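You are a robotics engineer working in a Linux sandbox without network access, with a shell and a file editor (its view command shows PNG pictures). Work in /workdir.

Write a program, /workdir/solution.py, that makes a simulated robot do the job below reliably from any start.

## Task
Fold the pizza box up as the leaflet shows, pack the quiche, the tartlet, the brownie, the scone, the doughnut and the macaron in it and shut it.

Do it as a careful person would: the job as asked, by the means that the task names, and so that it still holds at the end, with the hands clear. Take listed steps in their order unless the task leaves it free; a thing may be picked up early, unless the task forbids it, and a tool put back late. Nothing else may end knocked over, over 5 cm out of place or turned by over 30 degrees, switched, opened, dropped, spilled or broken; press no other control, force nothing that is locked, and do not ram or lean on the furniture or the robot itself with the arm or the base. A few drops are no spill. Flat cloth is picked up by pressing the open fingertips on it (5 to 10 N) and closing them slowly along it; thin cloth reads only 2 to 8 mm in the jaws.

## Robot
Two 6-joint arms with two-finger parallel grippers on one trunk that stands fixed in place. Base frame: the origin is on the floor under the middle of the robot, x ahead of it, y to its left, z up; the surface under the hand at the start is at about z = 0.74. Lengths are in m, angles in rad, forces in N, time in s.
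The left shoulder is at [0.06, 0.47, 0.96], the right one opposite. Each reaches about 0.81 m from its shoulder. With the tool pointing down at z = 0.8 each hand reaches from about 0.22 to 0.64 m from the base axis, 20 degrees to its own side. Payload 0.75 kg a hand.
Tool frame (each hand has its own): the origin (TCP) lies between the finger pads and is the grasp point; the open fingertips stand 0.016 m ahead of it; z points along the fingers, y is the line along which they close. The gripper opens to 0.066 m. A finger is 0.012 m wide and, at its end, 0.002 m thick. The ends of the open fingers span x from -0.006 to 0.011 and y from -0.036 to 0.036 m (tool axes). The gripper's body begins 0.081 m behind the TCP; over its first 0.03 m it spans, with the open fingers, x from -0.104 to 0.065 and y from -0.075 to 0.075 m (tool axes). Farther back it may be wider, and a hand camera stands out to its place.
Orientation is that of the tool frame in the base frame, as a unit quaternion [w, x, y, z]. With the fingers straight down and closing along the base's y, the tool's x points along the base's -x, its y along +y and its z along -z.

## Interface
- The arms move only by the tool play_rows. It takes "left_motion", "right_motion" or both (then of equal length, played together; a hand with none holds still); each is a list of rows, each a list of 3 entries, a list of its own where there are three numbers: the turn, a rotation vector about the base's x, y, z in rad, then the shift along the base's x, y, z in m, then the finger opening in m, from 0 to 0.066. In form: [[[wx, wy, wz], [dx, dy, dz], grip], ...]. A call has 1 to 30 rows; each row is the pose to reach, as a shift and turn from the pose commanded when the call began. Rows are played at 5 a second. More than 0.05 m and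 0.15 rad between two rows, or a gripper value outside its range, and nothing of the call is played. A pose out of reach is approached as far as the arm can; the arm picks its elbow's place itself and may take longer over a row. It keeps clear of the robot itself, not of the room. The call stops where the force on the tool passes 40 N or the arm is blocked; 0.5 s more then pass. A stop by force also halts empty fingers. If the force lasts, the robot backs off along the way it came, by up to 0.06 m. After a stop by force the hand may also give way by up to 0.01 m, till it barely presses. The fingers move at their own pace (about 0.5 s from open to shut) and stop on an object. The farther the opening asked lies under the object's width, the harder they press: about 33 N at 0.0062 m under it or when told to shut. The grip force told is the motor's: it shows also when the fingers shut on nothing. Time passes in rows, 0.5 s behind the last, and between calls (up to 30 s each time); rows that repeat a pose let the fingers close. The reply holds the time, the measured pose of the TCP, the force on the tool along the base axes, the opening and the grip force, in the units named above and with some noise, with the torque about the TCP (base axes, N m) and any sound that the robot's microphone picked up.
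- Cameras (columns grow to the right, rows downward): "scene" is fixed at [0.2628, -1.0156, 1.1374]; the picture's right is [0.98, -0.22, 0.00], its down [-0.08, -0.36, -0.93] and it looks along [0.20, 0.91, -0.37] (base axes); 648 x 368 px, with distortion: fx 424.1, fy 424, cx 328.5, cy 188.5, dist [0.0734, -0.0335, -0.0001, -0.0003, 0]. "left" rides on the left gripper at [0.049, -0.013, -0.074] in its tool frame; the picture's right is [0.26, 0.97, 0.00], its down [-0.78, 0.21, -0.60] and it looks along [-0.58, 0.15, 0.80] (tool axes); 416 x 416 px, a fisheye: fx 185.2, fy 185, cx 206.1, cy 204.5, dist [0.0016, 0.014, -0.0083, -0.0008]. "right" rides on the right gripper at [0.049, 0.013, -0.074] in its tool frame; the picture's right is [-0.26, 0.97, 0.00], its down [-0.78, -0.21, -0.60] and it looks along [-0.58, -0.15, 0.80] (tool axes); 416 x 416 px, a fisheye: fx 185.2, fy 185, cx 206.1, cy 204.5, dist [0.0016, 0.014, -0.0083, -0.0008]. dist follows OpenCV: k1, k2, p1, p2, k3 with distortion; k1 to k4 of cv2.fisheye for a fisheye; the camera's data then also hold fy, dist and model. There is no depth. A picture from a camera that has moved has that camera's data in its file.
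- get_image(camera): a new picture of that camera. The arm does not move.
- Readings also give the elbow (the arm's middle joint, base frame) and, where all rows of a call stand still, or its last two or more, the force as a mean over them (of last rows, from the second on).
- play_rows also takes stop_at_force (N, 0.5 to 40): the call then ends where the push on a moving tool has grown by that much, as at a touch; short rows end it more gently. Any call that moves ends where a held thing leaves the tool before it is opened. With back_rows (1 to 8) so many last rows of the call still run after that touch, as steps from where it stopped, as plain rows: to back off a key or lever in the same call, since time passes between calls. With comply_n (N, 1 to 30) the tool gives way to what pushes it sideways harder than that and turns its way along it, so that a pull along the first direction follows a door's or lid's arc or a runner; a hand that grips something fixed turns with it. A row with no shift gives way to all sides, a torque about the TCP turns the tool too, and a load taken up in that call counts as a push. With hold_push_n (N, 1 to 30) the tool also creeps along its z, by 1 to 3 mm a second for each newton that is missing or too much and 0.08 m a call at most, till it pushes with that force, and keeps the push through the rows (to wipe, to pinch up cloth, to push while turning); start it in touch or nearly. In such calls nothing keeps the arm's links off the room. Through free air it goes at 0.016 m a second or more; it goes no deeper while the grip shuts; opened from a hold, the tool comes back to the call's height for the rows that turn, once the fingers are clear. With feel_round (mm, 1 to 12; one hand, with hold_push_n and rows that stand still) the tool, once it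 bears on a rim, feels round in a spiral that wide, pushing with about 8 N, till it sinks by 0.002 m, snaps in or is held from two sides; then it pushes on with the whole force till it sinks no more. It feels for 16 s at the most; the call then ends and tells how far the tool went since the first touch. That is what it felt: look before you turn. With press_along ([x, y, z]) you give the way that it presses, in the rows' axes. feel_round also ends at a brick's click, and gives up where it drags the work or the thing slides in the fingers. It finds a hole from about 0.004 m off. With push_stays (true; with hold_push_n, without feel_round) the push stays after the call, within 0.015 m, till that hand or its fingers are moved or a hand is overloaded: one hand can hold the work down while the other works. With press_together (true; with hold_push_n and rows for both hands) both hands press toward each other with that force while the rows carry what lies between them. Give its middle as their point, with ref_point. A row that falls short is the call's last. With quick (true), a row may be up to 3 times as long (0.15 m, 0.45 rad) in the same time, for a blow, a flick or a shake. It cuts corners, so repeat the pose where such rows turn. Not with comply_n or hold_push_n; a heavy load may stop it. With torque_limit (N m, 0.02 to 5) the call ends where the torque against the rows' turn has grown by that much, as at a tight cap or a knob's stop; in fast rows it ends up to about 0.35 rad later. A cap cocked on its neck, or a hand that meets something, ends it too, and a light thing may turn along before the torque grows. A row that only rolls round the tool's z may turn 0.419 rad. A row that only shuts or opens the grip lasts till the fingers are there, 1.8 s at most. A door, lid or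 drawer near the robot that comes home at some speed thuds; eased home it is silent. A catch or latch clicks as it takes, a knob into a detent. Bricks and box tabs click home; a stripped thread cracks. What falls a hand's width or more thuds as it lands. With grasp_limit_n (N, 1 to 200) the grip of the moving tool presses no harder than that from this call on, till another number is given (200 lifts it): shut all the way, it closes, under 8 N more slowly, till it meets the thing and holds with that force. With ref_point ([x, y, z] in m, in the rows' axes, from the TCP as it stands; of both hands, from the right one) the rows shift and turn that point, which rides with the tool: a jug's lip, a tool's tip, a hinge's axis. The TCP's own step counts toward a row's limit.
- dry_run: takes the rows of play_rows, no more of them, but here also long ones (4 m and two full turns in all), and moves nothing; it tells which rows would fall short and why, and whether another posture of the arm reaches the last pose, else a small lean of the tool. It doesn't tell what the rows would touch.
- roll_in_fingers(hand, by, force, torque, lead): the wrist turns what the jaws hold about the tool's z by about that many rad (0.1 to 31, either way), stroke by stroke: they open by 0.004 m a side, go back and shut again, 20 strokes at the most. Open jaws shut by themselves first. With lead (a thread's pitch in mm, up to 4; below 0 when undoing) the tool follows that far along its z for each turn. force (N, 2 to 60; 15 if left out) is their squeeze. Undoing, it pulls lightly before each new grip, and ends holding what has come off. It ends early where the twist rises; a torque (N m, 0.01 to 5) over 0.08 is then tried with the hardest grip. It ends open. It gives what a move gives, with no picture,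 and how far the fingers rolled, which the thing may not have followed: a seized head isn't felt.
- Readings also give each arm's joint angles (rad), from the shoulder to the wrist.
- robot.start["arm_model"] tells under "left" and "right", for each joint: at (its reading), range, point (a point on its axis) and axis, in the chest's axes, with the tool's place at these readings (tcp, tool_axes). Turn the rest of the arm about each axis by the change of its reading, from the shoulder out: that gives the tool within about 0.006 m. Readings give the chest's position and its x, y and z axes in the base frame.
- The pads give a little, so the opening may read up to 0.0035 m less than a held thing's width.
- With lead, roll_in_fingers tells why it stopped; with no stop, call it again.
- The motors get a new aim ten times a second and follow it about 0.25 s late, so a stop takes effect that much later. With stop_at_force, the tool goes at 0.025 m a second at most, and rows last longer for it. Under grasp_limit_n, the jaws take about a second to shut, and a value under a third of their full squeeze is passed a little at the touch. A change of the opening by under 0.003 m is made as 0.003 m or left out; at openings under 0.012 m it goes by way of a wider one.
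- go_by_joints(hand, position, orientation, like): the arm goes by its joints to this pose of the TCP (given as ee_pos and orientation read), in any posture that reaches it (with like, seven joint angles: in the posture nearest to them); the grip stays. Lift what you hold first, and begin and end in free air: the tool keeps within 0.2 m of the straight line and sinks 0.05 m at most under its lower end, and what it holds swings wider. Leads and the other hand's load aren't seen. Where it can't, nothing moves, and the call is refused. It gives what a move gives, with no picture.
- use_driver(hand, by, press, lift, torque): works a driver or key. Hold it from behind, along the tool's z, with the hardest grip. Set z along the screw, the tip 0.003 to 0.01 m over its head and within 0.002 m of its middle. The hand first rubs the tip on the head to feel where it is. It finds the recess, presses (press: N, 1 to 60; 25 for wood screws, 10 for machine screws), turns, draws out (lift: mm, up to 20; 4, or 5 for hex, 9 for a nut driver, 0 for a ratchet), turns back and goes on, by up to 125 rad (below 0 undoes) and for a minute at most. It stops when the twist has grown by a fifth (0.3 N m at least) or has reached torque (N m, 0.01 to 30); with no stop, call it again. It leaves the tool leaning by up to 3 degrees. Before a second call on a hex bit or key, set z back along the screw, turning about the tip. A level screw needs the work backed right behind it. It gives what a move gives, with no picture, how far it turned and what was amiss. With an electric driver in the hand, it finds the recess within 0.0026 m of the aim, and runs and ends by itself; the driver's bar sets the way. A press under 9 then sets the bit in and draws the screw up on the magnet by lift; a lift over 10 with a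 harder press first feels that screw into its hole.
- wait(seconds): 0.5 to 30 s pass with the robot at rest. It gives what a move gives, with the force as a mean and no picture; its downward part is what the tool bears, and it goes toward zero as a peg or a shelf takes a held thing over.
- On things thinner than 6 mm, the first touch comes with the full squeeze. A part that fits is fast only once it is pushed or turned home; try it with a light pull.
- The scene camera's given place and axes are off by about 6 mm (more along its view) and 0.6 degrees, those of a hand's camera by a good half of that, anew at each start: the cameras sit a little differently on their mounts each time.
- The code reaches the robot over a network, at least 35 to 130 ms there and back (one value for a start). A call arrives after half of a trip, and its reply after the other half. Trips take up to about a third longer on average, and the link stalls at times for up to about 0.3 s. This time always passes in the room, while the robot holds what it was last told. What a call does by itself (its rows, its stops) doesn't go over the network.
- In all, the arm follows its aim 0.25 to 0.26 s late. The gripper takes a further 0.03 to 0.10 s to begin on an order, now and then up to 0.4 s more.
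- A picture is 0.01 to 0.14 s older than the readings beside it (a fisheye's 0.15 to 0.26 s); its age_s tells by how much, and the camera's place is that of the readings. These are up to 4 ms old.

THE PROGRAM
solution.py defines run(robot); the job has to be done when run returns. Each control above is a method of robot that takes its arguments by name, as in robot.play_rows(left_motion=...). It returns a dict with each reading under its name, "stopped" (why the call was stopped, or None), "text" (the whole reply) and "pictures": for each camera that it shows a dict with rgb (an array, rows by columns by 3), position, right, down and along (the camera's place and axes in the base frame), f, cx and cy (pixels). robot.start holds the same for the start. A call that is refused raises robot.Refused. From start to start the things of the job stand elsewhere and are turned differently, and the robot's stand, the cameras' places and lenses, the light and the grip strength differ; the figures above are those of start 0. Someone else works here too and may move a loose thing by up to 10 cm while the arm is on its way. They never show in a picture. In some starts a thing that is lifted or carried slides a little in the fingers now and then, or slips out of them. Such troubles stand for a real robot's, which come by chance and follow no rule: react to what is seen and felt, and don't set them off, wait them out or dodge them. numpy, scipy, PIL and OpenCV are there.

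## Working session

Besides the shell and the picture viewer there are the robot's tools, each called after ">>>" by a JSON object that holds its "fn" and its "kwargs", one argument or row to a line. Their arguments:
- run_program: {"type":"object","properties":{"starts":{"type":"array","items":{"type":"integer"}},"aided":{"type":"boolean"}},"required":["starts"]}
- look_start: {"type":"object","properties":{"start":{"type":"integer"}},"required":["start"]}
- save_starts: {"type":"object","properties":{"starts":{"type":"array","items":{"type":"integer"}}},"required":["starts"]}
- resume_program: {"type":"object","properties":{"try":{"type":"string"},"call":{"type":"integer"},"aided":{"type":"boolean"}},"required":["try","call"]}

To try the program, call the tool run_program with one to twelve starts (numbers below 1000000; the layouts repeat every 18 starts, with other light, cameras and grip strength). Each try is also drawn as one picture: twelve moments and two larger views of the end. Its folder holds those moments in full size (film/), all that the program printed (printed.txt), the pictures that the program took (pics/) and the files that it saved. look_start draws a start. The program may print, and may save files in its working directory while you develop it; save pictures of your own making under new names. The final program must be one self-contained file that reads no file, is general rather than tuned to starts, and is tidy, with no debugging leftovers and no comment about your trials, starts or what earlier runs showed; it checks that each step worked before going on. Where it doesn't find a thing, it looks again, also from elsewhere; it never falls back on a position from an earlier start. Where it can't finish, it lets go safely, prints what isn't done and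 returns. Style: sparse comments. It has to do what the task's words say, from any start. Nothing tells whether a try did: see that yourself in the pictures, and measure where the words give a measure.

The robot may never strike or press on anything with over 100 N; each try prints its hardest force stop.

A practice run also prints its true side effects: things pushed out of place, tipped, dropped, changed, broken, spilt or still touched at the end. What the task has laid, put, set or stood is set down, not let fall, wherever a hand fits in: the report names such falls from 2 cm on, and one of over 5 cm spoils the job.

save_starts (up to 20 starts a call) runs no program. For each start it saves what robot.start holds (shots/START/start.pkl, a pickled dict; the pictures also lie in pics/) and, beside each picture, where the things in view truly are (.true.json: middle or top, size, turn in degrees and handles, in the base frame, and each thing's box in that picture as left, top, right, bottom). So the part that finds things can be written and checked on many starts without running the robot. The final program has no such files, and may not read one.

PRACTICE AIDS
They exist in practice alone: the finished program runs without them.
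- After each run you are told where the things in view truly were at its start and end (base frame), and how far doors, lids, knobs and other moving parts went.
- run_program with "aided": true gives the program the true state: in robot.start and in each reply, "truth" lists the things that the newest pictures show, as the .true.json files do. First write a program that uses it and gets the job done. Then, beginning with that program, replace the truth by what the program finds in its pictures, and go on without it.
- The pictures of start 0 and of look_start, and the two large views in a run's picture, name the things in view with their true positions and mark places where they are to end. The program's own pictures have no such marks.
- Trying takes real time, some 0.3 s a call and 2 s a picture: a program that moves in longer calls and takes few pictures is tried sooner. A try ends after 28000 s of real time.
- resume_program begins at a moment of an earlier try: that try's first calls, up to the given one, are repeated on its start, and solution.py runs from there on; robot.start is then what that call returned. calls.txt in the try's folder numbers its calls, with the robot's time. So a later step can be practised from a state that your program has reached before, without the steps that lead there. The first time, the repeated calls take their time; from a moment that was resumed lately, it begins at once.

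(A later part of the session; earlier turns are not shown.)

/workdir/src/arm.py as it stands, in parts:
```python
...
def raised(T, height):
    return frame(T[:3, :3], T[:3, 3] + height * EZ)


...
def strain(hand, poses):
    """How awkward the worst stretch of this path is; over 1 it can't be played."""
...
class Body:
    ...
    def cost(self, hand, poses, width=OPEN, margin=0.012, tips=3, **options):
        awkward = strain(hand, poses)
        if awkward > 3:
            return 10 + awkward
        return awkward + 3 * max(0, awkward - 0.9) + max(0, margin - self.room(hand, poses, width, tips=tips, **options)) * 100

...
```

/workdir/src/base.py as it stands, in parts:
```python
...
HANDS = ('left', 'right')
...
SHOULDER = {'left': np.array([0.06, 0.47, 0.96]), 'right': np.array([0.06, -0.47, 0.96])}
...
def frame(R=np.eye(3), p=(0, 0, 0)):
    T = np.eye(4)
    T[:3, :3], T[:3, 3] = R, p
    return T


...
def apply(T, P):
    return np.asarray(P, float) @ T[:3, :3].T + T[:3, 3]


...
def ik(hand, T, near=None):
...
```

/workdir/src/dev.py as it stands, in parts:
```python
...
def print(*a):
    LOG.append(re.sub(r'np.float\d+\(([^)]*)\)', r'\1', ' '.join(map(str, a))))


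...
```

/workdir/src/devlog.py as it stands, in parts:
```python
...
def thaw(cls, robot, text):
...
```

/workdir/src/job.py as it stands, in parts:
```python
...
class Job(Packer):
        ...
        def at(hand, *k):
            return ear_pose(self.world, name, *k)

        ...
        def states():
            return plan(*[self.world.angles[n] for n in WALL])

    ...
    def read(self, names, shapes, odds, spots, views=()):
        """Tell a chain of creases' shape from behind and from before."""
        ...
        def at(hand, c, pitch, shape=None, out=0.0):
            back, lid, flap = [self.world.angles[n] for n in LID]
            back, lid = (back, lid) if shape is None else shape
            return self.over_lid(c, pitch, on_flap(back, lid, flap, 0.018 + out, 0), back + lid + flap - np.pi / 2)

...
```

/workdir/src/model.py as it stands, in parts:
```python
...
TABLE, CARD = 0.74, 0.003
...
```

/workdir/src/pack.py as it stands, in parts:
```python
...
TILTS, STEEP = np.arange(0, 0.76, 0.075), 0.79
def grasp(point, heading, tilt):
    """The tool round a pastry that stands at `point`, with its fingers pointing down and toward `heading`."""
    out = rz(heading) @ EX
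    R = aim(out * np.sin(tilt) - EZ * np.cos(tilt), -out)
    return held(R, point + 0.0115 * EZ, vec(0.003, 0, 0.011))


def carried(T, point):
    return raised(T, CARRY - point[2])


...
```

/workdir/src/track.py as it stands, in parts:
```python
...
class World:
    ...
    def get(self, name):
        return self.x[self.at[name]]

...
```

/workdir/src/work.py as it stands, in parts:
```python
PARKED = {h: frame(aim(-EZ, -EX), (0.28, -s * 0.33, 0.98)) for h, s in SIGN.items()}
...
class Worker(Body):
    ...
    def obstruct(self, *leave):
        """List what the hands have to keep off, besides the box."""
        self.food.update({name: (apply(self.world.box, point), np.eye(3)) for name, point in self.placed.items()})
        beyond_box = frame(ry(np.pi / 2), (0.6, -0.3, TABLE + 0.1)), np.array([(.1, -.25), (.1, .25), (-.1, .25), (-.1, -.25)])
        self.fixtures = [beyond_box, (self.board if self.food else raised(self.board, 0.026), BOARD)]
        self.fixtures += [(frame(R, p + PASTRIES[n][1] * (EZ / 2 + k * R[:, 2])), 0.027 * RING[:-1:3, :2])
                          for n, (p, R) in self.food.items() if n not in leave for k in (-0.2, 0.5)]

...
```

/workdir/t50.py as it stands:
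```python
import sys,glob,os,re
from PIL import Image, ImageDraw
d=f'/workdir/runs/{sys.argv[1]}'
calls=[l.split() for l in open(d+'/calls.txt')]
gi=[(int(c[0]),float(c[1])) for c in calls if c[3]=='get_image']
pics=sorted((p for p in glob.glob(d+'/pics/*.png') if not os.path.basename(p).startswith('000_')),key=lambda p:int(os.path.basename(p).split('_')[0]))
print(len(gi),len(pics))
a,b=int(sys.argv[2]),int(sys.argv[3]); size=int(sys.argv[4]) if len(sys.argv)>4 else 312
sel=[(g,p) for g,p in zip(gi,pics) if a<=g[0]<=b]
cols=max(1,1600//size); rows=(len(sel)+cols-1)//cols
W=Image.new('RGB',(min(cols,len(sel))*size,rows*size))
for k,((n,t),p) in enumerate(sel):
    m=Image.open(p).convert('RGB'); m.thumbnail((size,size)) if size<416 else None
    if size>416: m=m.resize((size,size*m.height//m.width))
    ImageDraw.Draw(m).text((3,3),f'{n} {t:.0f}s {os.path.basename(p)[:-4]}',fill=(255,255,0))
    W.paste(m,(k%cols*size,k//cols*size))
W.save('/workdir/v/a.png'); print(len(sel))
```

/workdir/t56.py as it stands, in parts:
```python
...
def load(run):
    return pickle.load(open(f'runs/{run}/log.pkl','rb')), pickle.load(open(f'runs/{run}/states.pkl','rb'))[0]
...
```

```bash
cd /workdir && python3 - <<'EOF'
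import json,glob
f=sorted(glob.glob('shots/*/pics/*scene*.true.json'))[:6]
for p in f:
    d=json.load(open(p))
    d=d if isinstance(d,list) else d.get('things',d)
    print(p,[(t['name'],t.get('size')) for t in d if t['name'] in ('quiche','tartlet','brownie','scone','doughnut','macaron')])
EOF
for r in 127 130 140 144; do echo == $r; cat runs/${r}_start*/printed.txt | grep -v RESUME | cut -c1-90 | sort | uniq -c | sort -rn | head -14; done
```

```text
shots/0/pics/000_scene.true.json [('quiche', [0.05, 0.05, 0.019]), ('tartlet', [0.05, 0.05, 0.019]), ('brownie', [0.046, 0.04, 0.021]), ('scone', [0.046, 0.046, 0.026]), ('doughnut', [0.052, 0.052, 0.022]), ('macaron', [0.044, 0.044, 0.022])]
shots/1/pics/000_scene.true.json [('quiche', [0.05, 0.05, 0.019]), ('tartlet', [0.05, 0.05, 0.019]), ('brownie', [0.046, 0.04, 0.021]), ('scone', [0.046, 0.046, 0.026]), ('doughnut', [0.052, 0.052, 0.022]), ('macaron', [0.044, 0.044, 0.022])]
shots/10/pics/000_scene.true.json [('quiche', [0.05, 0.05, 0.019]), ('tartlet', [0.05, 0.05, 0.019]), ('brownie', [0.046, 0.04, 0.021]), ('scone', [0.046, 0.046, 0.026]), ('doughnut', [0.052, 0.052, 0.022]), ('macaron', [0.044, 0.044, 0.022])]
shots/11/pics/000_scene.true.json [('quiche', [0.05, 0.05, 0.019]), ('tartlet', [0.05, 0.05, 0.019]), ('brownie', [0.046, 0.04, 0.021]), ('scone', [0.046, 0.046, 0.026]), ('doughnut', [0.052, 0.052, 0.022]), ('macaron', [0.044, 0.044, 0.022])]
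shots/12/pics/000_scene.true.json [('quiche', [0.05, 0.05, 0.019]), ('tartlet', [0.05, 0.05, 0.019]), ('brownie', [0.046, 0.04, 0.021]), ('scone', [0.046, 0.046, 0.026]), ('doughnut', [0.052, 0.052, 0.022]), ('macaron', [0.044, 0.044, 0.022])]
shots/13/pics/000_scene.true.json [('quiche', [0.05, 0.05, 0.019]), ('tartlet', [0.05, 0.05, 0.019]), ('brownie', [0.046, 0.04, 0.021]), ('scone', [0.046, 0.046, 0.026]), ('doughnut', [0.052, 0.052, 0.022]), ('macaron', [0.044, 0.044, 0.022])]
== 127
     12 LEFT []
      5   stop left in row 3 (left hand): the held thing left the tool; 
      4   stop right in row 3 (right hand): the held thing left the tool;
      2 746 calls, cpu 103
      2   lid edges 46 46
      1 packing the quiche: stopped in row 7 (left hand): the held thing left the tool; the comman
      1 860 calls, cpu 116
      1 832 calls, cpu 114
      1 805 calls, cpu 110
      1 803 calls, cpu 110
      1 784 calls, cpu 110
      1 781 calls, cpu 106
      1 755 calls, cpu 107
      1 751 calls, cpu 110
== 130
     11 The box is folded, packed and shut.
      5 packing the scone: not found: scone
      3 packing the quiche: it has moved
      3 locking the front wall: the card does not give way
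      2 packing the scone: it has moved
      1 packing the scone: stopped in row 22 (left hand): the held thing left the tool; the comman
      1 packing the macaron: stopped in row 6 (left hand): the held thing left the tool; the comma
      1 packing the doughnut: it has moved
      1 packing the brownie: it has slipped from the fingers
      1 locking the front wall: nothing is under the fingertips
      1 folding the side+: stopped in row 3 (right hand): the force on the tool passed its limit a
      1 folding the side+: stopped in row 1 (right hand): the force on the tool passed its limit a
      1 folding the back ear-: the box is not seen
      1 folding the back ear-: stopped in row 8 (right hand): the force on the tool passed its lim
== 140
     12 LEFT []
      4   stop right in row 3 (right hand): the held thing left the tool;
      2 packing the quiche: it has slipped from the fingers
      2 packing the quiche: it has moved
      2   unknown ['wing+']
      2   lid edges 44 44
      1 982 calls, cpu 159
      1 873 calls, cpu 144
      1 857 calls, cpu 131
      1 852 calls, cpu 126
      1 805 calls, cpu 123
      1 785 calls, cpu 118
      1 781 calls, cpu 117
      1 775 calls, cpu 120
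== 144
     11 The box is folded, packed and shut.
      8 packing the doughnut: out of reach
      3 packing the quiche: it has moved
      2 folding the back ear+: the ear is in the way
      1 packing the scone: it has moved
      1 packing the doughnut: it has moved
      1 packing the brownie: it has moved
      1 locking the front wall: the card does not give way
      1 locking the front wall: row 2 (row 2: joint 2 at its end (1 is at the shoulder); short by 
      1 folding the side-: stopped in row 6 (right hand): the force on the tool passed its limit a
      1 folding the side+: the box is not seen
      1 folding the front ear+: the ear is in the way
      1 Not done: packing the doughnut, packing the macaron, shutting the lid
```

```bash
cd /workdir && diff src/job_v9.py src/job.py | head -30; cat t67.py; python3 t67.py 2>&1 | tail -30; grep -n "def ear_pose" -A22 src/fold.py; for s in 146 151 153; do echo $s; cat runs/144_start$s/printed.txt; done
```

```text
63c63
<         for angles in np.split(np.linspace(first + 0.1, 3, 24), 3):
---
>         for angles in np.split(np.linspace(first + 0.1, 3, 24), [8, 11, 16]):
66c66
<             if self.miss(hand) > 0.014:
---
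>             if self.miss(hand) > 0.016:
143c143
<         def path(hand, c, lean, pitch, v=0.0945):
---
>         def path(hand, c, lean, pitch, v=0.095):
146a147,149
>         def slipped():
>             return self.miss('right') > 0.011
> 
150c153,154
<         for v in (0.0945, 0.096):
---
>         low = raised(self.arm['left'].pose, -0.003)
>         for v in (0.095, 0.097, 0.099):
154c158,159
<             self.bear_down('right', path(*how, v)[2], 12)
---
>             with suppress(Trouble):
>                 self.bear_down('right', path(*how, v)[2], 12)
156c161,169
<             if self.miss('right') < 0.009:
---
>             top = self.arm['right'].goal
import sys,glob,re,numpy as np,collections
R=collections.defaultdict(list)
for run in sys.argv[1:]:
  for d in sorted(glob.glob(f'runs/{run}*')):
    L=open(d+'/log.txt').read().splitlines(); cur=None
    for i,l in enumerate(L):
        m=re.search(r'== folding the (\w+ ear.)',l)
        if m: cur=m[1]
        if ' ear 44' in l:
            ms=[]
            for k in L[i:i+4]:
                m=re.search(r' ear \d+:.* r\((\S+)\)',k)
                if m: ms.append(np.linalg.norm([int(x) for x in m[1].split(',')]))
            bad=any('in the way' in k for k in L[i:i+4])
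            a=re.search(r'[bf]e[+-]=(-?\d+)',l); s=re.search(r' s[+-]=(\d+)',l)
            R[cur].append((round(ms[0]),round(max(ms)),bad,d[-3:],re.findall(r' (?:s|[bf]e)[+-]=(-?\d+)',l)))
for k,v in R.items():
    print(k,len(v),'first miss',sorted(x[0] for x in v if not x[2])[-8:],'max',sorted(x[1] for x in v if not x[2])[-5:],'BAD',[x for x in v if x[2]])
print([x[4] for x in R['back ear-']])
[]
248:def ear_pose(world, name, c, pitch, roll, angle, up=0.0, returning=False):
249-    """The pose and opening with one fingertip behind the side wall and the other on its ear."""
250-    sx, sy = (1 if name[-1] == '+' else -1), (1 if name[0] == 'f' else -1)
251-    R = ry(sx * roll) @ rx(pitch) @ aim(-EZ, c * EY)
252-    side = 1.58 if returning else np.interp(angle, [1.3, 2.0], [world.angles['side' + name[-1]], 1.55])
253-    u = 0.046 * np.sin(angle) - 0.008 * np.clip(1.8 - angle, 0, 1)
254-    v = 0.046 * np.cos(angle) + 0.009 - np.interp(angle, [1.6, 2.8], [0, 0.004])
255-    w = np.clip(u + (0.002 if returning else np.interp(angle, [1.4, 2.0], [0.02, 0.002])), 0.002, OPEN)
256-    point = vec(sx * (0.0965 + 0.042 * np.cos(side) - u), sy * (0.098 + v), 0.042 * np.sin(side) + u * np.cos(side) + up)
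257-    return world.box @ held(R, point, TIP - 0.016 * EZ - sx * np.sign(R[0, 1]) * w / 2 * EY), w
146
folding the back ear+: the ear is in the way
The box is folded, packed and shut.
151
folding the back ear+: the ear is in the way
The box is folded, packed and shut.
153
folding the front ear+: the ear is in the way
locking the front wall: row 2 (row 2: joint 2 at its end (1 is at the shoulder); short by 0.009 m and 0.017 rad)
packing the quiche: it has moved
The box is folded, packed and shut.
```

```bash
cd /workdir && python3 t67.py 127 130 140 | cut -c1-600; grep -h " ear [0-9]*:" runs/140_start13[45]/log.txt | cut -c1-120; for s in 146 151 153; do python3 - <<EOF
import re
L=[l.split() for l in open('runs/144_start$s/calls.txt')]
print($s,' '.join(f"{l[0]}{l[3][:2]}" + (f"({float(l[1])-float(p[1]):.1f})" if l[3][:2]=='pl' else '') for p,l in zip(L[60:],L[61:330]) if l[3][:2]!='go')[:10])
EOF
done; grep -l "ear is in the way" runs/1[0-4]*/printed.txt
```

```text
207 ear 44: s-=88 be-=45 r(2,-2,-0) w44 g0 F(-1,-2,2)
208 ear 108: be-=111 r(0,-1,2) w49 g0 F(-2,-2,2)
209 ear 172: be-=172 r(2,-4,-0) w9 g2 F(2,-1,0)
226 ear 44: be+=37 r(2,-7,-1) w45 g0 F(2,-3,-0)
227 ear 108: s+=89 be+=115 r(1,-2,-1) w49 g0 F(0,-1,2)
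228 ear 172: s+=82 be+=172 r(1,-7,-1) w10 g3 F(-4,-6,4)
246 ear 44: s+=92 fe+=57 r(0,2,-1) w44 g0 F(3,3,-0)
247 ear 108: fe+=114 r(-2,3,-1) w49 g0 F(2,2,0)
248 ear 172: s+=89 fe+=172 box(390,-204,742,-1,t0) r(-6,6,0) w9 g3 F(-4,-0,3)
268 ear 44: s-=87 fe-=39 r(-2,5,1) w44 g1 F(1,5,-0)
269 ear 108: fe-=107 r(-0,3,1) w49 g0 F(2,4,-1)
270 ear 172: s-=85 fe-=172 box(395,-206,742,1,t0) r(3,4,1) w8 g12 F(3,4,-3)
186 ear 44: be-=44 r(0,-2,1) w44 g0 F(-2,-3,1)
187 ear 108: s-=90 be-=112 r(1,-1,1) w49 g0 F(-2,-2,1)
190 ear 172: be-=172 r(2,-0,2) w9 g7 F(3,1,-0)
209 ear 44: be+=36 r(1,-7,1) w44 g0 F(2,-2,0)
210 ear 108: s+=87 be+=111 r(-0,-1,1) w50 g0 F(-1,-2,2)
211 ear 172: be+=172 r(-0,-7,1) w8 g6 F(-5,-6,5)
228 ear 44: s+=92 fe+=45 r(1,2,0) w44 g0 F(3,4,-0)
229 ear 108: fe+=104 r(1,7,6) w49 g0 F(5,5,1)
230 ear 172: s+=88 fe+=172 r(-6,7,2) w9 g12 F(-7,-2,6)
251 ear 44: s-=87 fe-=41 r(0,3,1) w44 g0 F(1,4,0)
252 ear 108: fe-=107 r(0,2,1) w49 g0 F(2,3,-1)
253 ear 172: fe-=172 box(394,-215,742,1,t0) r(3,3,2) w8 g10 F(4,6,-3)
146 63pl(1.4) 
151 62pl(1.8) 
153 62pl(0.9) 
runs/125_start104/printed.txt
runs/144_start146/printed.txt
runs/144_start151/printed.txt
runs/144_start153/printed.txtTraceback (most recent call last):
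  File "/workdir/t67.py", line 5, in <module>
    L=open(d+'/log.txt').read().splitlines(); cur=None
      ~~~~^^^^^^^^^^^^^^
FileNotFoundError: [Errno 2] No such file or directory: 'runs/130_start122/log.txt'
```

```bash
cd /workdir && python3 t67.py 127 140 | cut -c1-400; for s in 146 151 153; do python3 - <<EOF
L=[l.split() for l in open('runs/144_start$s/calls.txt')]
print($s,' '.join((f"{float(l[1])-float(p[1]):.1f}" if l[3][:2]=='pl' else f"[{l[0]}]" if l[3][:2]=='ge' else 'J') for p,l in zip(L[150:],L[151:320])))
EOF
done; grep -B6 -A6 "ear is in the way" runs/125_start104/log.txt | cut -c1-150; grep -l "back ear-" runs/130*/printed.txt
```

```text
back ear- 28 first miss [4, 4, 4, 4, 6, 7, 8, 10] max [5, 6, 7, 8, 10] BAD [(12, 40, True, '139', ['113', '21']), (12, 38, True, '143', ['110', '22'])]
back ear+ 26 first miss [9, 9, 9, 9, 9, 10, 10, 10] max [9, 9, 10, 10, 10] BAD []
front ear+ 25 first miss [4, 4, 4, 4, 4, 5, 5, 8] max [9, 9, 10, 10, 11] BAD []
front ear- 24 first miss [5, 5, 5, 5, 5, 6, 6, 7] max [5, 5, 6, 6, 7] BAD []
[['87', '45'], ['47'], ['89', '47'], [], [], ['89', '48'], ['42'], ['87', '42'], ['87', '42'], ['89', '47'], ['94', '37'], ['88', '45'], ['87', '45'], ['91', '40'], ['88', '45'], ['44'], ['88', '42'], ['86', '45'], ['89', '47'], ['113', '21'], ['35'], ['42'], ['87', '44'], ['91', '45'], ['110', '22'], ['93', '39'], ['91', '46'], ['94', '36']]
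146 1.2 1.3 1.8 1.8 1.9 1.4 J 1.2 3.4 [161] J 1.4 [164] 1.2 1.2 1.7 1.8 [169] J 1.1 [172] 1.3 0.8 0.9 1.2 1.3 2.3 1.9 2.0 1.5 J 1.8 3.4 [185] J 1.2 [188] 1.2 1.3 1.8 1.9 [193] J 1.0 [196] 1.3 1.2 1.3 6.6 1.8 1.9 1.4 J 1.8 3.4 [207] J 1.2 [210] 1.2 1.3 2.2 1.8 [215] J 1.1 J 1.4 [220] 1.3 0.9 0.8 1.5 J 1.1 [227] 1.9 2.2 1.3 1.6 2.4 4.2 1.7 [235] J 0.9 J 0.8 [240] 1.3 1.3 1.9 1.8 [245] J 0.9 [248] 1.2 1.3 1.4 1.9 [253] J 0.8 [256] 1.2 1.4 1.5 1.8 [261] J 0.9 J 1.1 [266] 1.3 0.9 1.4 J 1.4 [272] 2.0 2.3 1.2 1.7 2.6 4.3 1.6 [280] J 1.0 J 0.8 J 0.9 [287] 1.4 0.8 1.0 1.5 J 1.2 [294] 1.9 2.3 1.4 1.7 2.2 4.3 1.6 [302] J 0.9 J 0.9 J 0.9 [309] 1.3 0.8 0.9 1.6 J 1.2 [316] 1.9 2.3 1.2 1.7
151 0.8 1.2 1.3 1.8 1.9 2.0 1.7 3.6 [160] J 1.1 [163] 1.3 0.8 0.8 1.3 1.2 1.8 1.8 1.8 1.4 J 1.2 3.4 [176] J 1.2 [179] 1.1 1.4 1.7 1.9 [184] J 1.0 [187] 1.3 0.8 1.2 1.2 1.8 1.8 1.8 1.5 J 1.2 3.4 [199] J 1.2 [202] 1.2 1.2 1.8 2.0 [207] J 1.0 [210] 1.3 0.8 0.8 1.2 1.2 1.8 1.8 1.8 1.5 J 1.3 3.4 [223] J 1.2 [226] 1.2 1.6 2.2 1.8 [231] J 0.8 J 1.3 [236] 1.3 1.4 J 1.3 [241] 1.3 2.2 1.2 1.6 2.4 4.3 1.6 [249] J 0.8 J 0.9 [254] 1.1 1.5 1.6 1.8 [259] J 0.9 [262] 1.1 1.2 1.6 1.9 [267] J 0.8 [270] 1.1 1.2 2.0 1.8 [275] J 0.8 J 0.8 [280] 1.3 0.8 0.8 1.4 J 1.2 [287] 1.4 2.2 1.2 1.6 2.3 4.2 1.6 [295] J 0.8 J 0.8 J 0.9 [302] 1.2 1.6 J 1.4 [307] 1.3 2.2 1.7 1.7 2.2 2.5 1.5 2.0 1.4 J 0.8 J 0.8
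153 1.8 1.3 J 1.7 3.4 [157] J 1.2 [160] 1.6 1.2 2.4 1.7 [165] J 0.8 J 1.3 [170] 1.2 1.4 J 1.1 [175] 1.7 2.2 1.2 1.5 2.2 4.1 1.6 [183] J 0.7 J 0.8 J 0.8 [190] 1.2 0.8 1.5 J 1.1 [196] 1.7 2.2 1.1 1.6 2.2 4.1 1.6 [204] J 0.8 J 0.8 J 0.7 [211] 1.2 1.4 J 1.1 [216] 1.7 0.8 0.8 2.1 1.2 1.6 2.1 2.6 1.6 1.7 1.4 J 0.9 J 0.8 [232] J 0.7 J 1.3 [237] 1.1 1.2 2.5 1.8 [242] J 0.7 J 1.2 [247] 1.2 1.4 J 1.3 [252] 1.2 1.7 2.2 1.1 1.6 2.2 4.1 1.6 [261] 3.1 J 1.2 [265] J 0.7 [268] J 0.8 J 1.3 [273] 1.4 1.1 2.6 1.8 [278] J 0.7 J 0.8 [283] 1.1 1.4 0.9 J 0.7 [289] 1.2 1.2 1.2 1.1 1.2 1.1 1.2 1.2 1.1 1.2 1.1 1.2 1.1 1.2 1.2 1.1 1.2 J 2.2 1.8 J 1.3 [312] 1.4 J 0.8 [316] J 0.7 J 0.8
runs/130_start124/printed.txt
runs/130_start131/printed.txtgrep: runs/125_start104/log.txt: No such file or directory
```

```bash
cd /workdir && python3 t50.py 144_start151 295 345 400 && cp v/a.png v/b.png && python3 t50.py 144_start153 204 268 400; python3 - <<EOF
L=[l.split() for l in open('runs/144_start146/calls.txt')]
print(' '.join((f"{float(l[1])-float(p[1]):.1f}" if l[3][:2]=='pl' else f"[{l[0]}]" if l[3][:2]=='ge' else 'J') for p,l in zip(L[300:],L[301:420])))
EOF
```

```text
146 146
8
151 151
11
[302] J 0.9 J 0.9 J 0.9 [309] 1.3 0.8 0.9 1.6 J 1.2 [316] 1.9 2.3 1.2 1.7 2.2 2.0 1.5 2.0 1.7 J 0.8 J 1.3 [330] J 1.3 [333] 1.2 1.6 2.5 1.9 [338] J 0.8 J 0.8 [343] 1.3 0.9 1.4 J 1.4 [349] 1.3 2.2 1.3 1.6 2.5 1.3 1.5 4.0 1.6 [359] J 0.9 J 1.4 [364] J 0.9 J 0.9 [369] 1.3 1.5 J 1.2 [374] 1.5 2.3 1.2 1.7 2.3 4.4 1.6 [382] 3.2 J 0.9 [386] J 0.9 [389] J 0.9 J 1.4 [394] 1.2 1.2 2.4 1.8 [399] J 0.9 J 0.8 [404] 1.1 2.0 1.0 J 0.8 [410] 1.3 1.2 1.3 1.2 1.3 1.2 1.2 1.3 1.2 1.2
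```

View /workdir/v/b.png

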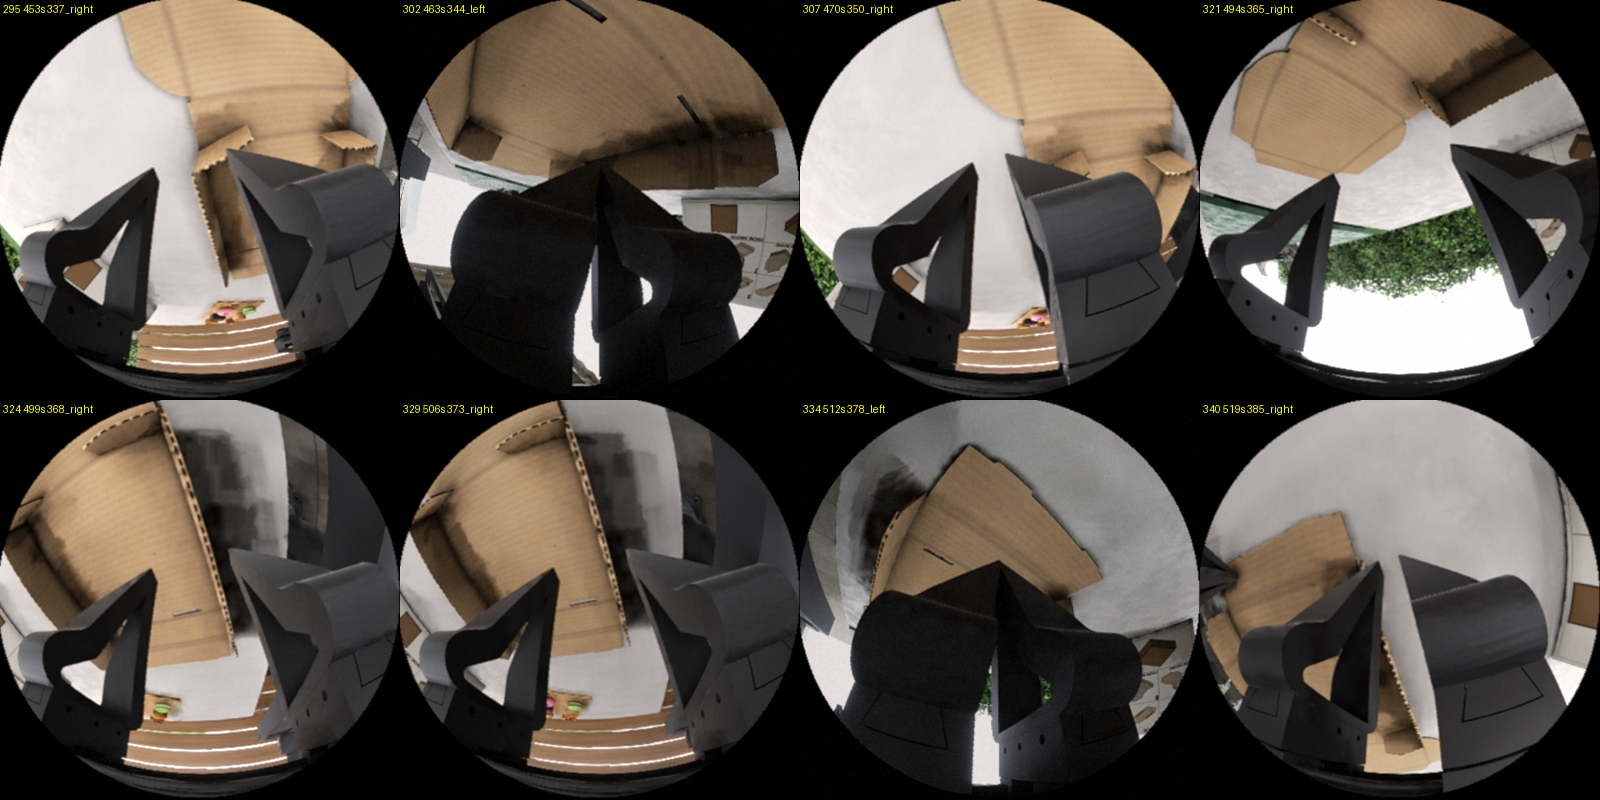

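View /workdir/v/a.png

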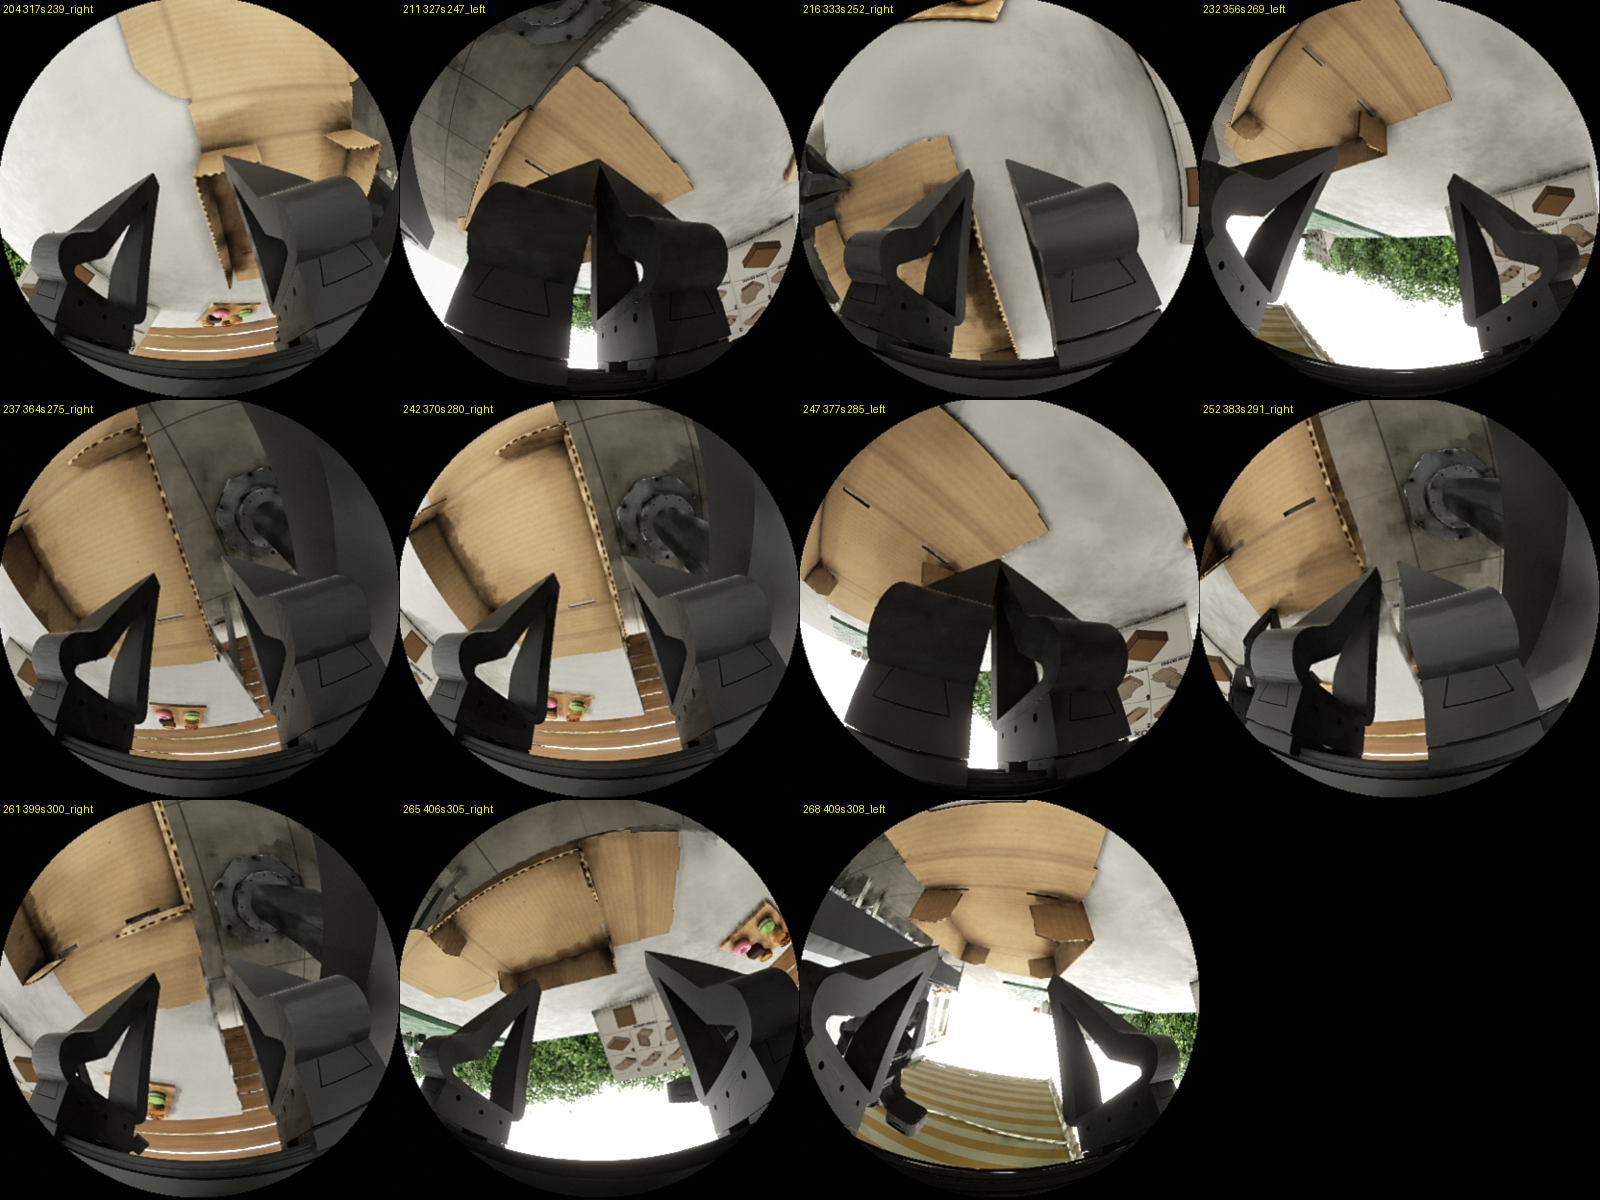

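```bash
cd /workdir && cat mk.py fin.py; cat src/x14.py; sed -n 1,30p t61.py; cat src/devlog.py | head -70
```

```text
#!/usr/bin/env python3
import sys,glob,pickle,base64,py_compile
args=[a for a in sys.argv[1:] if '@' not in a]; res={}
for spec in [a for a in sys.argv[1:] if '@' in a]:
    run,call=spec.split('@'); call=int(call)
    d=[x for x in glob.glob(f'/workdir/runs/{run}*') if '_' not in run or x.endswith(run)][0]
    first,st=pickle.load(open(d+'/states.pkl','rb'))
    log=pickle.load(open(d+'/log.pkl','rb'))
    if log[call-first][0]=='play_rows' and call-1 in st:
        a,b=pickle.loads(st[call]),pickle.loads(st[call-1])
        for h in a['arm']:
            for k in ('way','wanted','goal','load','grip','extra'): a['arm'][h][k]=b['arm'][h][k]
        st[call]=pickle.dumps(a)
    r=[e[2] for e in log[:call-first+1] if 'left_ee_pos' in e[2]][-1]
    res[(*map(float,r['left_ee_pos']),*map(float,r['right_ee_pos']))]=base64.b64encode(pickle.dumps((call,st[call]))).decode(); print(d,call,[k for k in r if 'time' in k or 'clock' in k])
src=''.join(open(f'/workdir/src/{n}.py').read() for n in ['base','model','track','food','arm','work','fold','pack','job','devlog','dev']+args)
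open('/workdir/solution.py','w').write(src+f'\n\nRESUME = {res!r}\n')
py_compile.compile('/workdir/solution.py',doraise=True)
#!/usr/bin/env python3
import py_compile,re
src=''.join(open(f'/workdir/src/{n}.py').read() for n in ['base','model','track','food','arm','work','fold','pack','job','run'])
src=''.join(l for l in src.splitlines(True) if not l.rstrip().endswith('#dev'))
open('/workdir/solution.py','w').write(src)
py_compile.compile('/workdir/solution.py',doraise=True)
print(len(src.splitlines()),'lines')


def lies(B, name):
    B.picture('left')
    t = truth(B.robot.log[-1][2]).get(name)
    return t and (np.round(np.array(t['centre']) * 1e3), 'tilt', t['tilt'], 'box', np.round(apply(inv(B.world.box), np.array(t['centre'])) * 1e3))


class Dropper(Job):
    def pack(self, name):
        self.now = name
        if name in FLIP and name not in self.drops:
            self.drops[name] = 9 * (not DROPS)
            self.put(*PACKING)
            self.obstruct(name)
            self.food[name] = self.food[name][0], self.food[name][1] @ rx(np.pi)
            keep, self.righting = self.sight, True
            try:
                self.right(name)
            except Trouble:
                del self.drops[name]
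                raise
            del self.food[name]
            print('FLIPPED', name, lies(self, name))
            return
        self.righting = self.food[name][1][2, 2] < 0.7
        super().pack(name)
        if self.righting:
            print('RIGHTED', name, lies(self, name))

    def carry(self, poses):
        arm = self.arm['left']
        far = np.linalg.norm(poses[-1][:2, 3] - poses[0][:2, 3]) > 0.12
        if far and not self.righting and self.now and self.drops.get(self.now, 0) < DROPS and arm.width > 0.03:
            name, self.now = self.now, None
            self.drops[name] = self.drops.get(name, 0) + 1
            # drop where it meets something
            def near(T):
                p = apply(T, TIP)
                v = apply(inv(self.world.box), p)[1]
                return min([abs(v - 0.092)] + [abs(np.linalg.norm((p - q)[:2]) - 0.02) for q, _ in self.food.values()])
            ks = [k for k in range(5, len(poses) - 1) if near(poses[k + 1]) < 0.016] or range(3, len(poses))
            k = self.rng.choice(ks)
            self.play('left', poses[:k + 2], [0] * k + [arm.width + 0.012] * len(poses[k:k + 2]), free=True)
            self.play('left', [arm.goal] * 8, 0.0)
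            print('DROP', name, f'{k}/{len(poses)}', lies(self, name))
            raise Trouble('it has slipped from the fingers')
        super().carry(poses)


def job(robot):
    B = begin(robot, Dropper)
    B.drops, B.rng = {n: 9 for n in B.fallen}, np.random.default_rng()
    for what, done, action, tries in B.steps():
        if what.startswith('packing'):
            print('RESULT', what, B.attempt(what, done, action, 8))
    B.park('right')
    B.travel('left', B.vantages(['left'], B.world.box[:3, 3], 0.21, 0.2)[0][1], OPEN)
    B.picture('left')
    for name in PASTRIES:
        t = truth(B.robot.log[-1][2]).get(name)
        print('END', name, t and (np.round(apply(inv(B.world.box), np.array(t['centre'])) * 1e3), t['tilt']))


FLIP, DROPS = ('quiche', 'doughnut'), 1
# offline test of fit_pastry: t61.py pattern [names] ; all views of tilted pastries
exec(open('/workdir/t59.py').read().split("if __name__")[0])
def lie_of(t):
    return rz(np.radians(t['yaw']))@rx(np.radians(t['tilt']))
if __name__=='__main__':
  ims=[]; done={}; names=sys.argv[2].split(',') if len(sys.argv)>2 else list(PASTRIES); lo=float(sys.argv[3]) if len(sys.argv)>3 else 10; hi=float(sys.argv[4]) if len(sys.argv)>4 else 181
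  rows=[]
  for f in sorted(glob.glob(f'v/food/{sys.argv[1]}*.pkl')):
    for e in pickle.load(open(f,'rb')):
        v=view_of(e); C=e['C']
        for name,t in e['truth'].items():
            c=np.array(t['centre']); uv=v.project(C,c[None]); dist=np.linalg.norm(C[:3,3]-c)
            if name not in names or not v.clear(uv)[0] or dist>0.3 or unit(C[:3,3]-c)[2]<0.5 or not lo<=t['tilt']<=hi: continue
            key=(name,e['run'],*np.round(c*20),*np.round((C[:3,3]-c)*25))
            if key in done: continue
            done[key]=1
            off=vec(.008,-.004,0)
            others={n:(np.array(o['centre'])+off-PASTRIES[n][1]/2*EZ,rx(np.radians(o['tilt']))) for n,o in e['truth'].items() if n!=name}
            share,p,R=fit_pastry(name,[(v,C)],c+off,0.03,floor_of(e),others)
            T=frame(R,p+PASTRIES[name][1]/2*EZ)
            tilt=np.degrees(np.arccos(T[2,2].clip(-1,1))); tt=t['tilt']
            if name in ('macaron','brownie'): tilt,tt=min(tilt,180-tilt),min(tt,180-tt)
            err=(T[:3,3]-c)*1e3
            rows.append((name,share,tilt-tt))
            ims.append((abs(tilt-tt)<20,draw(v,C,name,T,f"{e['run'][:3]}@{e['call']} {name[0]} {share:.2f} t{tilt:.0f}/{tt} z{err[2]:.0f} d{dist*100:.0f}")))
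  for n in PASTRIES:
    x=np.array([r[1:] for r in rows if r[0]==n])
    if len(x): print(f'{n:9s}',len(x),'share min/med/max %.2f %.2f %.2f'%(x[:,0].min(),np.median(x[:,0]),x[:,0].max()),'bad',(np.abs(x[:,1])>20).sum())
  sheet([k[1] for k in sorted(ims,key=lambda k:k[0])],int(__import__('os').environ.get('N',24)))


import pickle as _pk, base64 as _b64, copy as _cp


class Logged:
    def __init__(self, robot):
        self.r, self.log, self.states, self.first = robot, [], {}, 0
        self.start, self.Refused = robot.start, robot.Refused
        self.log.append(('start', {}, robot.start, None))
        self.note, self.B = None, None

    def __getattr__(self, name):
        def call(**kw):
            if self.B is not None:
                self.states[self.count] = freeze(self.B)
            r = getattr(self.r, name)(**kw)
            self.log.append((name, kw, r, self.note))
            self.note = None
            return r
        return call

    @property
    def count(self):
        return self.first + len(self.log) - 1

    def save(self):
        if self.B is not None:
            self.states[self.count] = freeze(self.B)
        _pk.dump(self.log, open('log.pkl', 'wb'))
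        _pk.dump((self.first, self.states), open('states.pkl', 'wb'))


def freeze(B):
    d = {k: v for k, v in vars(B).items() if k not in ('robot', 'world', 'arm')}
    return _pk.dumps(dict(body=d, world={k: v for k, v in vars(B.world).items() if k != 'debug'},
                          arm={h: {k: v for k, v in vars(a).items() if k != 'world'} for h, a in B.arm.items()}))


def thaw(cls, robot, text):
    first, raw = _pk.loads(_b64.b64decode(text))
    s = _pk.loads(raw)
    B = cls.__new__(cls)
    s['body'].pop('packed', None)
    vars(B).update(s['body'])
    B.robot, B.world, B.arm = robot, World(), {}
    vars(B.world).update(s['world'])
    vars(B.world).setdefault('locked', ())
    for h in HANDS:
        a = B.arm[h] = Arm.__new__(Arm)
        vars(a).update(s['arm'][h])
        a.world = B.world
        vars(a).setdefault('extra', np.zeros(6))
    robot.first = first
    vars(B).setdefault('fixtures', [])
    vars(B).setdefault('slack', 1.0)
    vars(B).setdefault('held', None)
    vars(B).setdefault('fallen', set())
    B.food = {n: (p, R if np.ndim(R) else rz(R)) for n, (p, R) in B.food.items()}
    vars(B).setdefault('placed', {})
    B.touch_ups = dict.fromkeys(HINGES, 0) | vars(B).get('touch_ups', {})
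    vars(B).setdefault('catches', dict.fromkeys(HINGES, 0))
    if B.arm['right'].grip > 0: B.held = None
    return B
```

```bash
cd /workdir && cat src/dev.py | head -60; cat src/x12.py; cat > t68.py <<'EOF'
# reach of inspect / grip over the box floor
import sys,pickle,base64,io,contextlib
src=''.join(open(f'/workdir/src/{n}.py').read() for n in ['base','model','track','food','arm','work','fold','pack','job','devlog','dev'])
exec(src)
first,st=pickle.load(open('runs/127_start110/states.pkl','rb'))
class R: pass
B=thaw(Job,R(),base64.b64encode(pickle.dumps((601,st[601]))))
print(B.world.get('box'))
B.world.x[B.world.at['box']]=(0.365,-0.055,0)
B.arm['right'].q=ik('right',PARKED['right']); B.arm['right'].read=PARKED['right']
B.food={}; B.obstruct()
for hand in HANDS:
  print(hand)
  for v in (-0.07,-0.035,0,0.035,0.065):
    row=[]
    for u in (-0.068,-0.035,0,0.035,0.068):
        point=apply(B.world.box,(u,v,CARD/2)); b=np.arctan2(*(point-SHOULDER[hand])[1::-1])
        s1=min(strain(hand,[raised(grasp(point,b,t),0.075)@frame(p=(-0.02,y,0)) for y in (-0.04,0.04)]) for t in TILTS)
        s2=min((B.cost(hand,[carried(T,point),raised(T,.025),T],margin=0.004,tips=0),h,t) for h in np.arange(-2.1,2.11,0.3) for t in TILTS[::2] for T in [grasp(point,b+h,t)])
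        row.append(f'{s1:.1f}/{s2[0]:.1f}({s2[1]:+.1f},{s2[2]:.2f})')
    print(f'{v:+.3f}',*row)
EOF
time python3 t68.py
```

```text
TRUE = {'side+': 'left side', 'side-': 'right side', 'front ear+': 'left front ear', 'front ear-': 'right front ear',
        'back ear+': 'left back ear', 'back ear-': 'right back ear', 'wing+': 'left lid wing', 'wing-': 'right lid wing',
        'front': 'front wall', 'top': 'wall top', 'inner': 'inner wall', 'back': 'back wall', 'lid': 'lid', 'flap': 'lid flap'}
SHORT = {k: k.replace('front ear', 'fe').replace('back ear', 'be').replace('side', 's').replace('wing', 'w') for k in TRUE}
SEEN, LOG = {}, []
import builtins as _bi


def print(*a):
    LOG.append(re.sub(r'np.float\d+\(([^)]*)\)', r'\1', ' '.join(map(str, a))))


def truth(reply):
    return {t['name']: t for t in reply.get('truth', [])}


def tell(B, label, hand=None, least=1.5):
    reply = B.robot.log[-1][2]
    t = truth(reply)
    s = f'{B.robot.count} {label}:'
    for k, n in TRUE.items():
        a = t.get('pizza box ' + n)
        if a and abs(a['now'] - SEEN.get(k, 0)) > least:
            s += f" {SHORT[k]}={a['now']:.0f}"
            SEEN[k] = a['now']
    if 'pizza box' in t:
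        b = t['pizza box']
        p = vec(*np.multiply(b['centre'], 1e3), wrap(np.radians(b['yaw'] - 180)) * 57.3, b['tilt'])
        if np.abs(p - SEEN.get('box', 0)).max() > 2.5:
            s += " box(%.0f,%.0f,%.0f,%.0f,t%.0f)" % tuple(p)
            SEEN['box'] = p
    for h in ([hand] if isinstance(hand, str) else hand or []):
        a = B.arm[h]
        p = (apply(a.pose, TIP) - apply(a.goal, TIP)) @ B.world.box[:3, :3] * 1e3
        s += f" {h[0]}({p[0]:.0f},{p[1]:.0f},{p[2]:.0f}) w{a.width*1e3:.0f} g{a.squeeze:.0f} F({a.force[0]:.0f},{a.force[1]:.0f},{a.force[2]:.0f})"
    s += ''.join(f' <{k}: {v}>' for k, v in reply.items() if 'hear' in k)
    print(s)


def looked(B, view, tried, settled):
    t, W = truth(B.robot.log[-1][2]), B.world
    s = f'look {view.hand[0]} ' + ' '.join(f'{a:.2f}/{n}' for a, n in tried) + (' LOST' if settled is None else '')
    if 'pizza box' in t:
        b = t['pizza box']
        s += ' e(%.0f,%.0f,%.0f)' % tuple((W.get('box') - [*b['centre'][:2], wrap(np.radians(b['yaw'] - 180))]) * [1e3, 1e3, 57.3])
    else:
        s += ' at(%.0f,%.0f,%.0f)' % tuple(W.get('box') * [1e3, 1e3, 57.3])
    for k, n in TRUE.items():
        a, est = t.get('pizza box ' + n), np.degrees(W.angles[k])
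        if k in B.unsure or a and abs(a['now'] - est) > 5:
            s += f' [{SHORT[k]}~{est:.0f}' + (f' lead {W.leads.get(k, -1):.0f}' if k in B.unsure else '') + (' !' if a and abs(a['now'] - est) > 5 else '') + ']'
    tell(B, s)


def begin(robot, cls):
    now = vec(*robot.start['left_ee_pos'], *robot.start['right_ee_pos'])
    B = thaw(cls, robot, RESUME[min(RESUME, key=lambda k: np.abs(now - k).sum())]) if RESUME else cls(robot)
    robot.B = B


def job(robot):
    B = begin(robot, Job)
    steps = [s for s in B.steps() if s[0].startswith(('packing', 'shutting'))]
    print('LEFT', [s[0] for s in dropwhile(lambda step: B.attempt(*step), steps)])
real	0m9.303s
user	0m9.373s
sys	0m0.068s
```

```bash
cd /workdir && echo "__import__('builtins').print('\n'.join(l for l in LOG))" >> t68.py && python3 t68.py; sed -n 60,90p src/dev.py
```

```text
[ 0.36564108 -0.05717912 -0.01419657]
left
-0.070 0.0/0.8(-0.3,0.60) 0.2/0.7(-0.6,0.75) 0.2/0.6(-0.3,0.75) 0.5/0.7(+0.0,0.75) 0.8/1.9(+0.3,0.75)
-0.035 0.0/0.7(+0.0,0.45) 0.0/0.4(-0.6,0.60) 0.0/0.3(+0.0,0.60) 0.2/0.4(-0.3,0.75) 0.3/0.9(+0.3,0.75)
+0.000 0.0/0.5(-0.3,0.45) 0.0/0.2(+0.0,0.30) 0.0/0.1(+0.0,0.45) 0.0/0.2(+0.3,0.60) 0.1/0.5(+0.3,0.75)
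+0.035 0.0/0.3(+0.9,0.15) 0.0/0.0(+0.3,0.30) 0.0/0.1(-0.6,0.45) 0.0/0.3(+0.0,0.30) 0.0/0.9(+0.3,0.45)
+0.065 0.0/0.5(-0.3,0.30) 0.0/0.0(-0.6,0.15) 0.0/0.1(-0.6,0.30) 0.0/0.3(-0.6,0.30) 0.0/1.0(-0.6,0.45)
right
-0.070 0.0/0.6(-2.1,0.45) 0.0/0.0(-2.1,0.15) 0.0/0.0(-2.1,0.00) 0.0/0.0(-2.1,0.00) 0.0/0.4(-0.6,0.75)
-0.035 0.0/0.0(-1.2,0.00) 0.0/0.0(-2.1,0.00) 0.0/0.0(-2.1,0.00) 0.0/0.0(-2.1,0.00) 0.0/0.0(-0.9,0.15)
+0.000 0.0/0.0(-1.2,0.00) 0.0/0.0(-2.1,0.00) 0.0/0.0(-2.1,0.00) 0.0/0.0(-0.9,0.30) 0.0/0.0(-0.6,0.30)
+0.035 0.0/0.0(-0.9,0.15) 0.0/0.0(-0.6,0.30) 0.0/0.0(+0.6,0.45) 0.0/0.0(-0.3,0.45) 0.0/0.2(-0.3,0.45)
+0.065 0.0/0.9(+0.6,0.60) 0.0/0.0(+0.9,0.75) 0.0/0.0(+0.6,0.75) 0.0/0.5(+0.3,0.75) 0.0/0.9(+0.6,0.60)
    robot.B = B
    return B


def run(robot):
    import traceback, time
    np.set_printoptions(precision=4, suppress=True, linewidth=170)
    robot = Logged(robot)
    t0 = time.process_time()
    try:
        job(robot)
    except Exception:
        print(traceback.format_exc())
    finally:
        robot.save()
        open('log.txt', 'w').write('\n'.join(LOG) + '\n')
        _bi.print(f'{robot.count} calls, cpu {time.process_time() - t0:.0f}', *[k for k in LOG if not k[0].isdigit() and not k.startswith('  chose')][-4:], sep='\n')


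def spotted(B, name, found):
    t = truth(B.robot.log[-1][2]).get(name)
    s = f'{B.robot.count} see {name} {found[0]:.2f} ({found[1][0]*1e3:.0f},{found[1][1]*1e3:.0f},{found[1][2]*1e3:.0f})'
    if t:
        s += ' e(%.0f,%.0f) z%.0f tilt%.0f' % (*((found[1] - t['centre'])[:2] * 1e3), t['centre'][2] * 1e3, t['tilt'])
    if found[2][2, 2] < 0.9999:
        s += ' FIT z%.0f tilt%.0f to%.0f' % (found[1][2] * 1e3 + PASTRIES[name][1] * 500, np.degrees(np.arccos(found[2][2, 2])), np.degrees(np.arctan2(found[2][1, 2], found[2][0, 2])))
    print(s)
```

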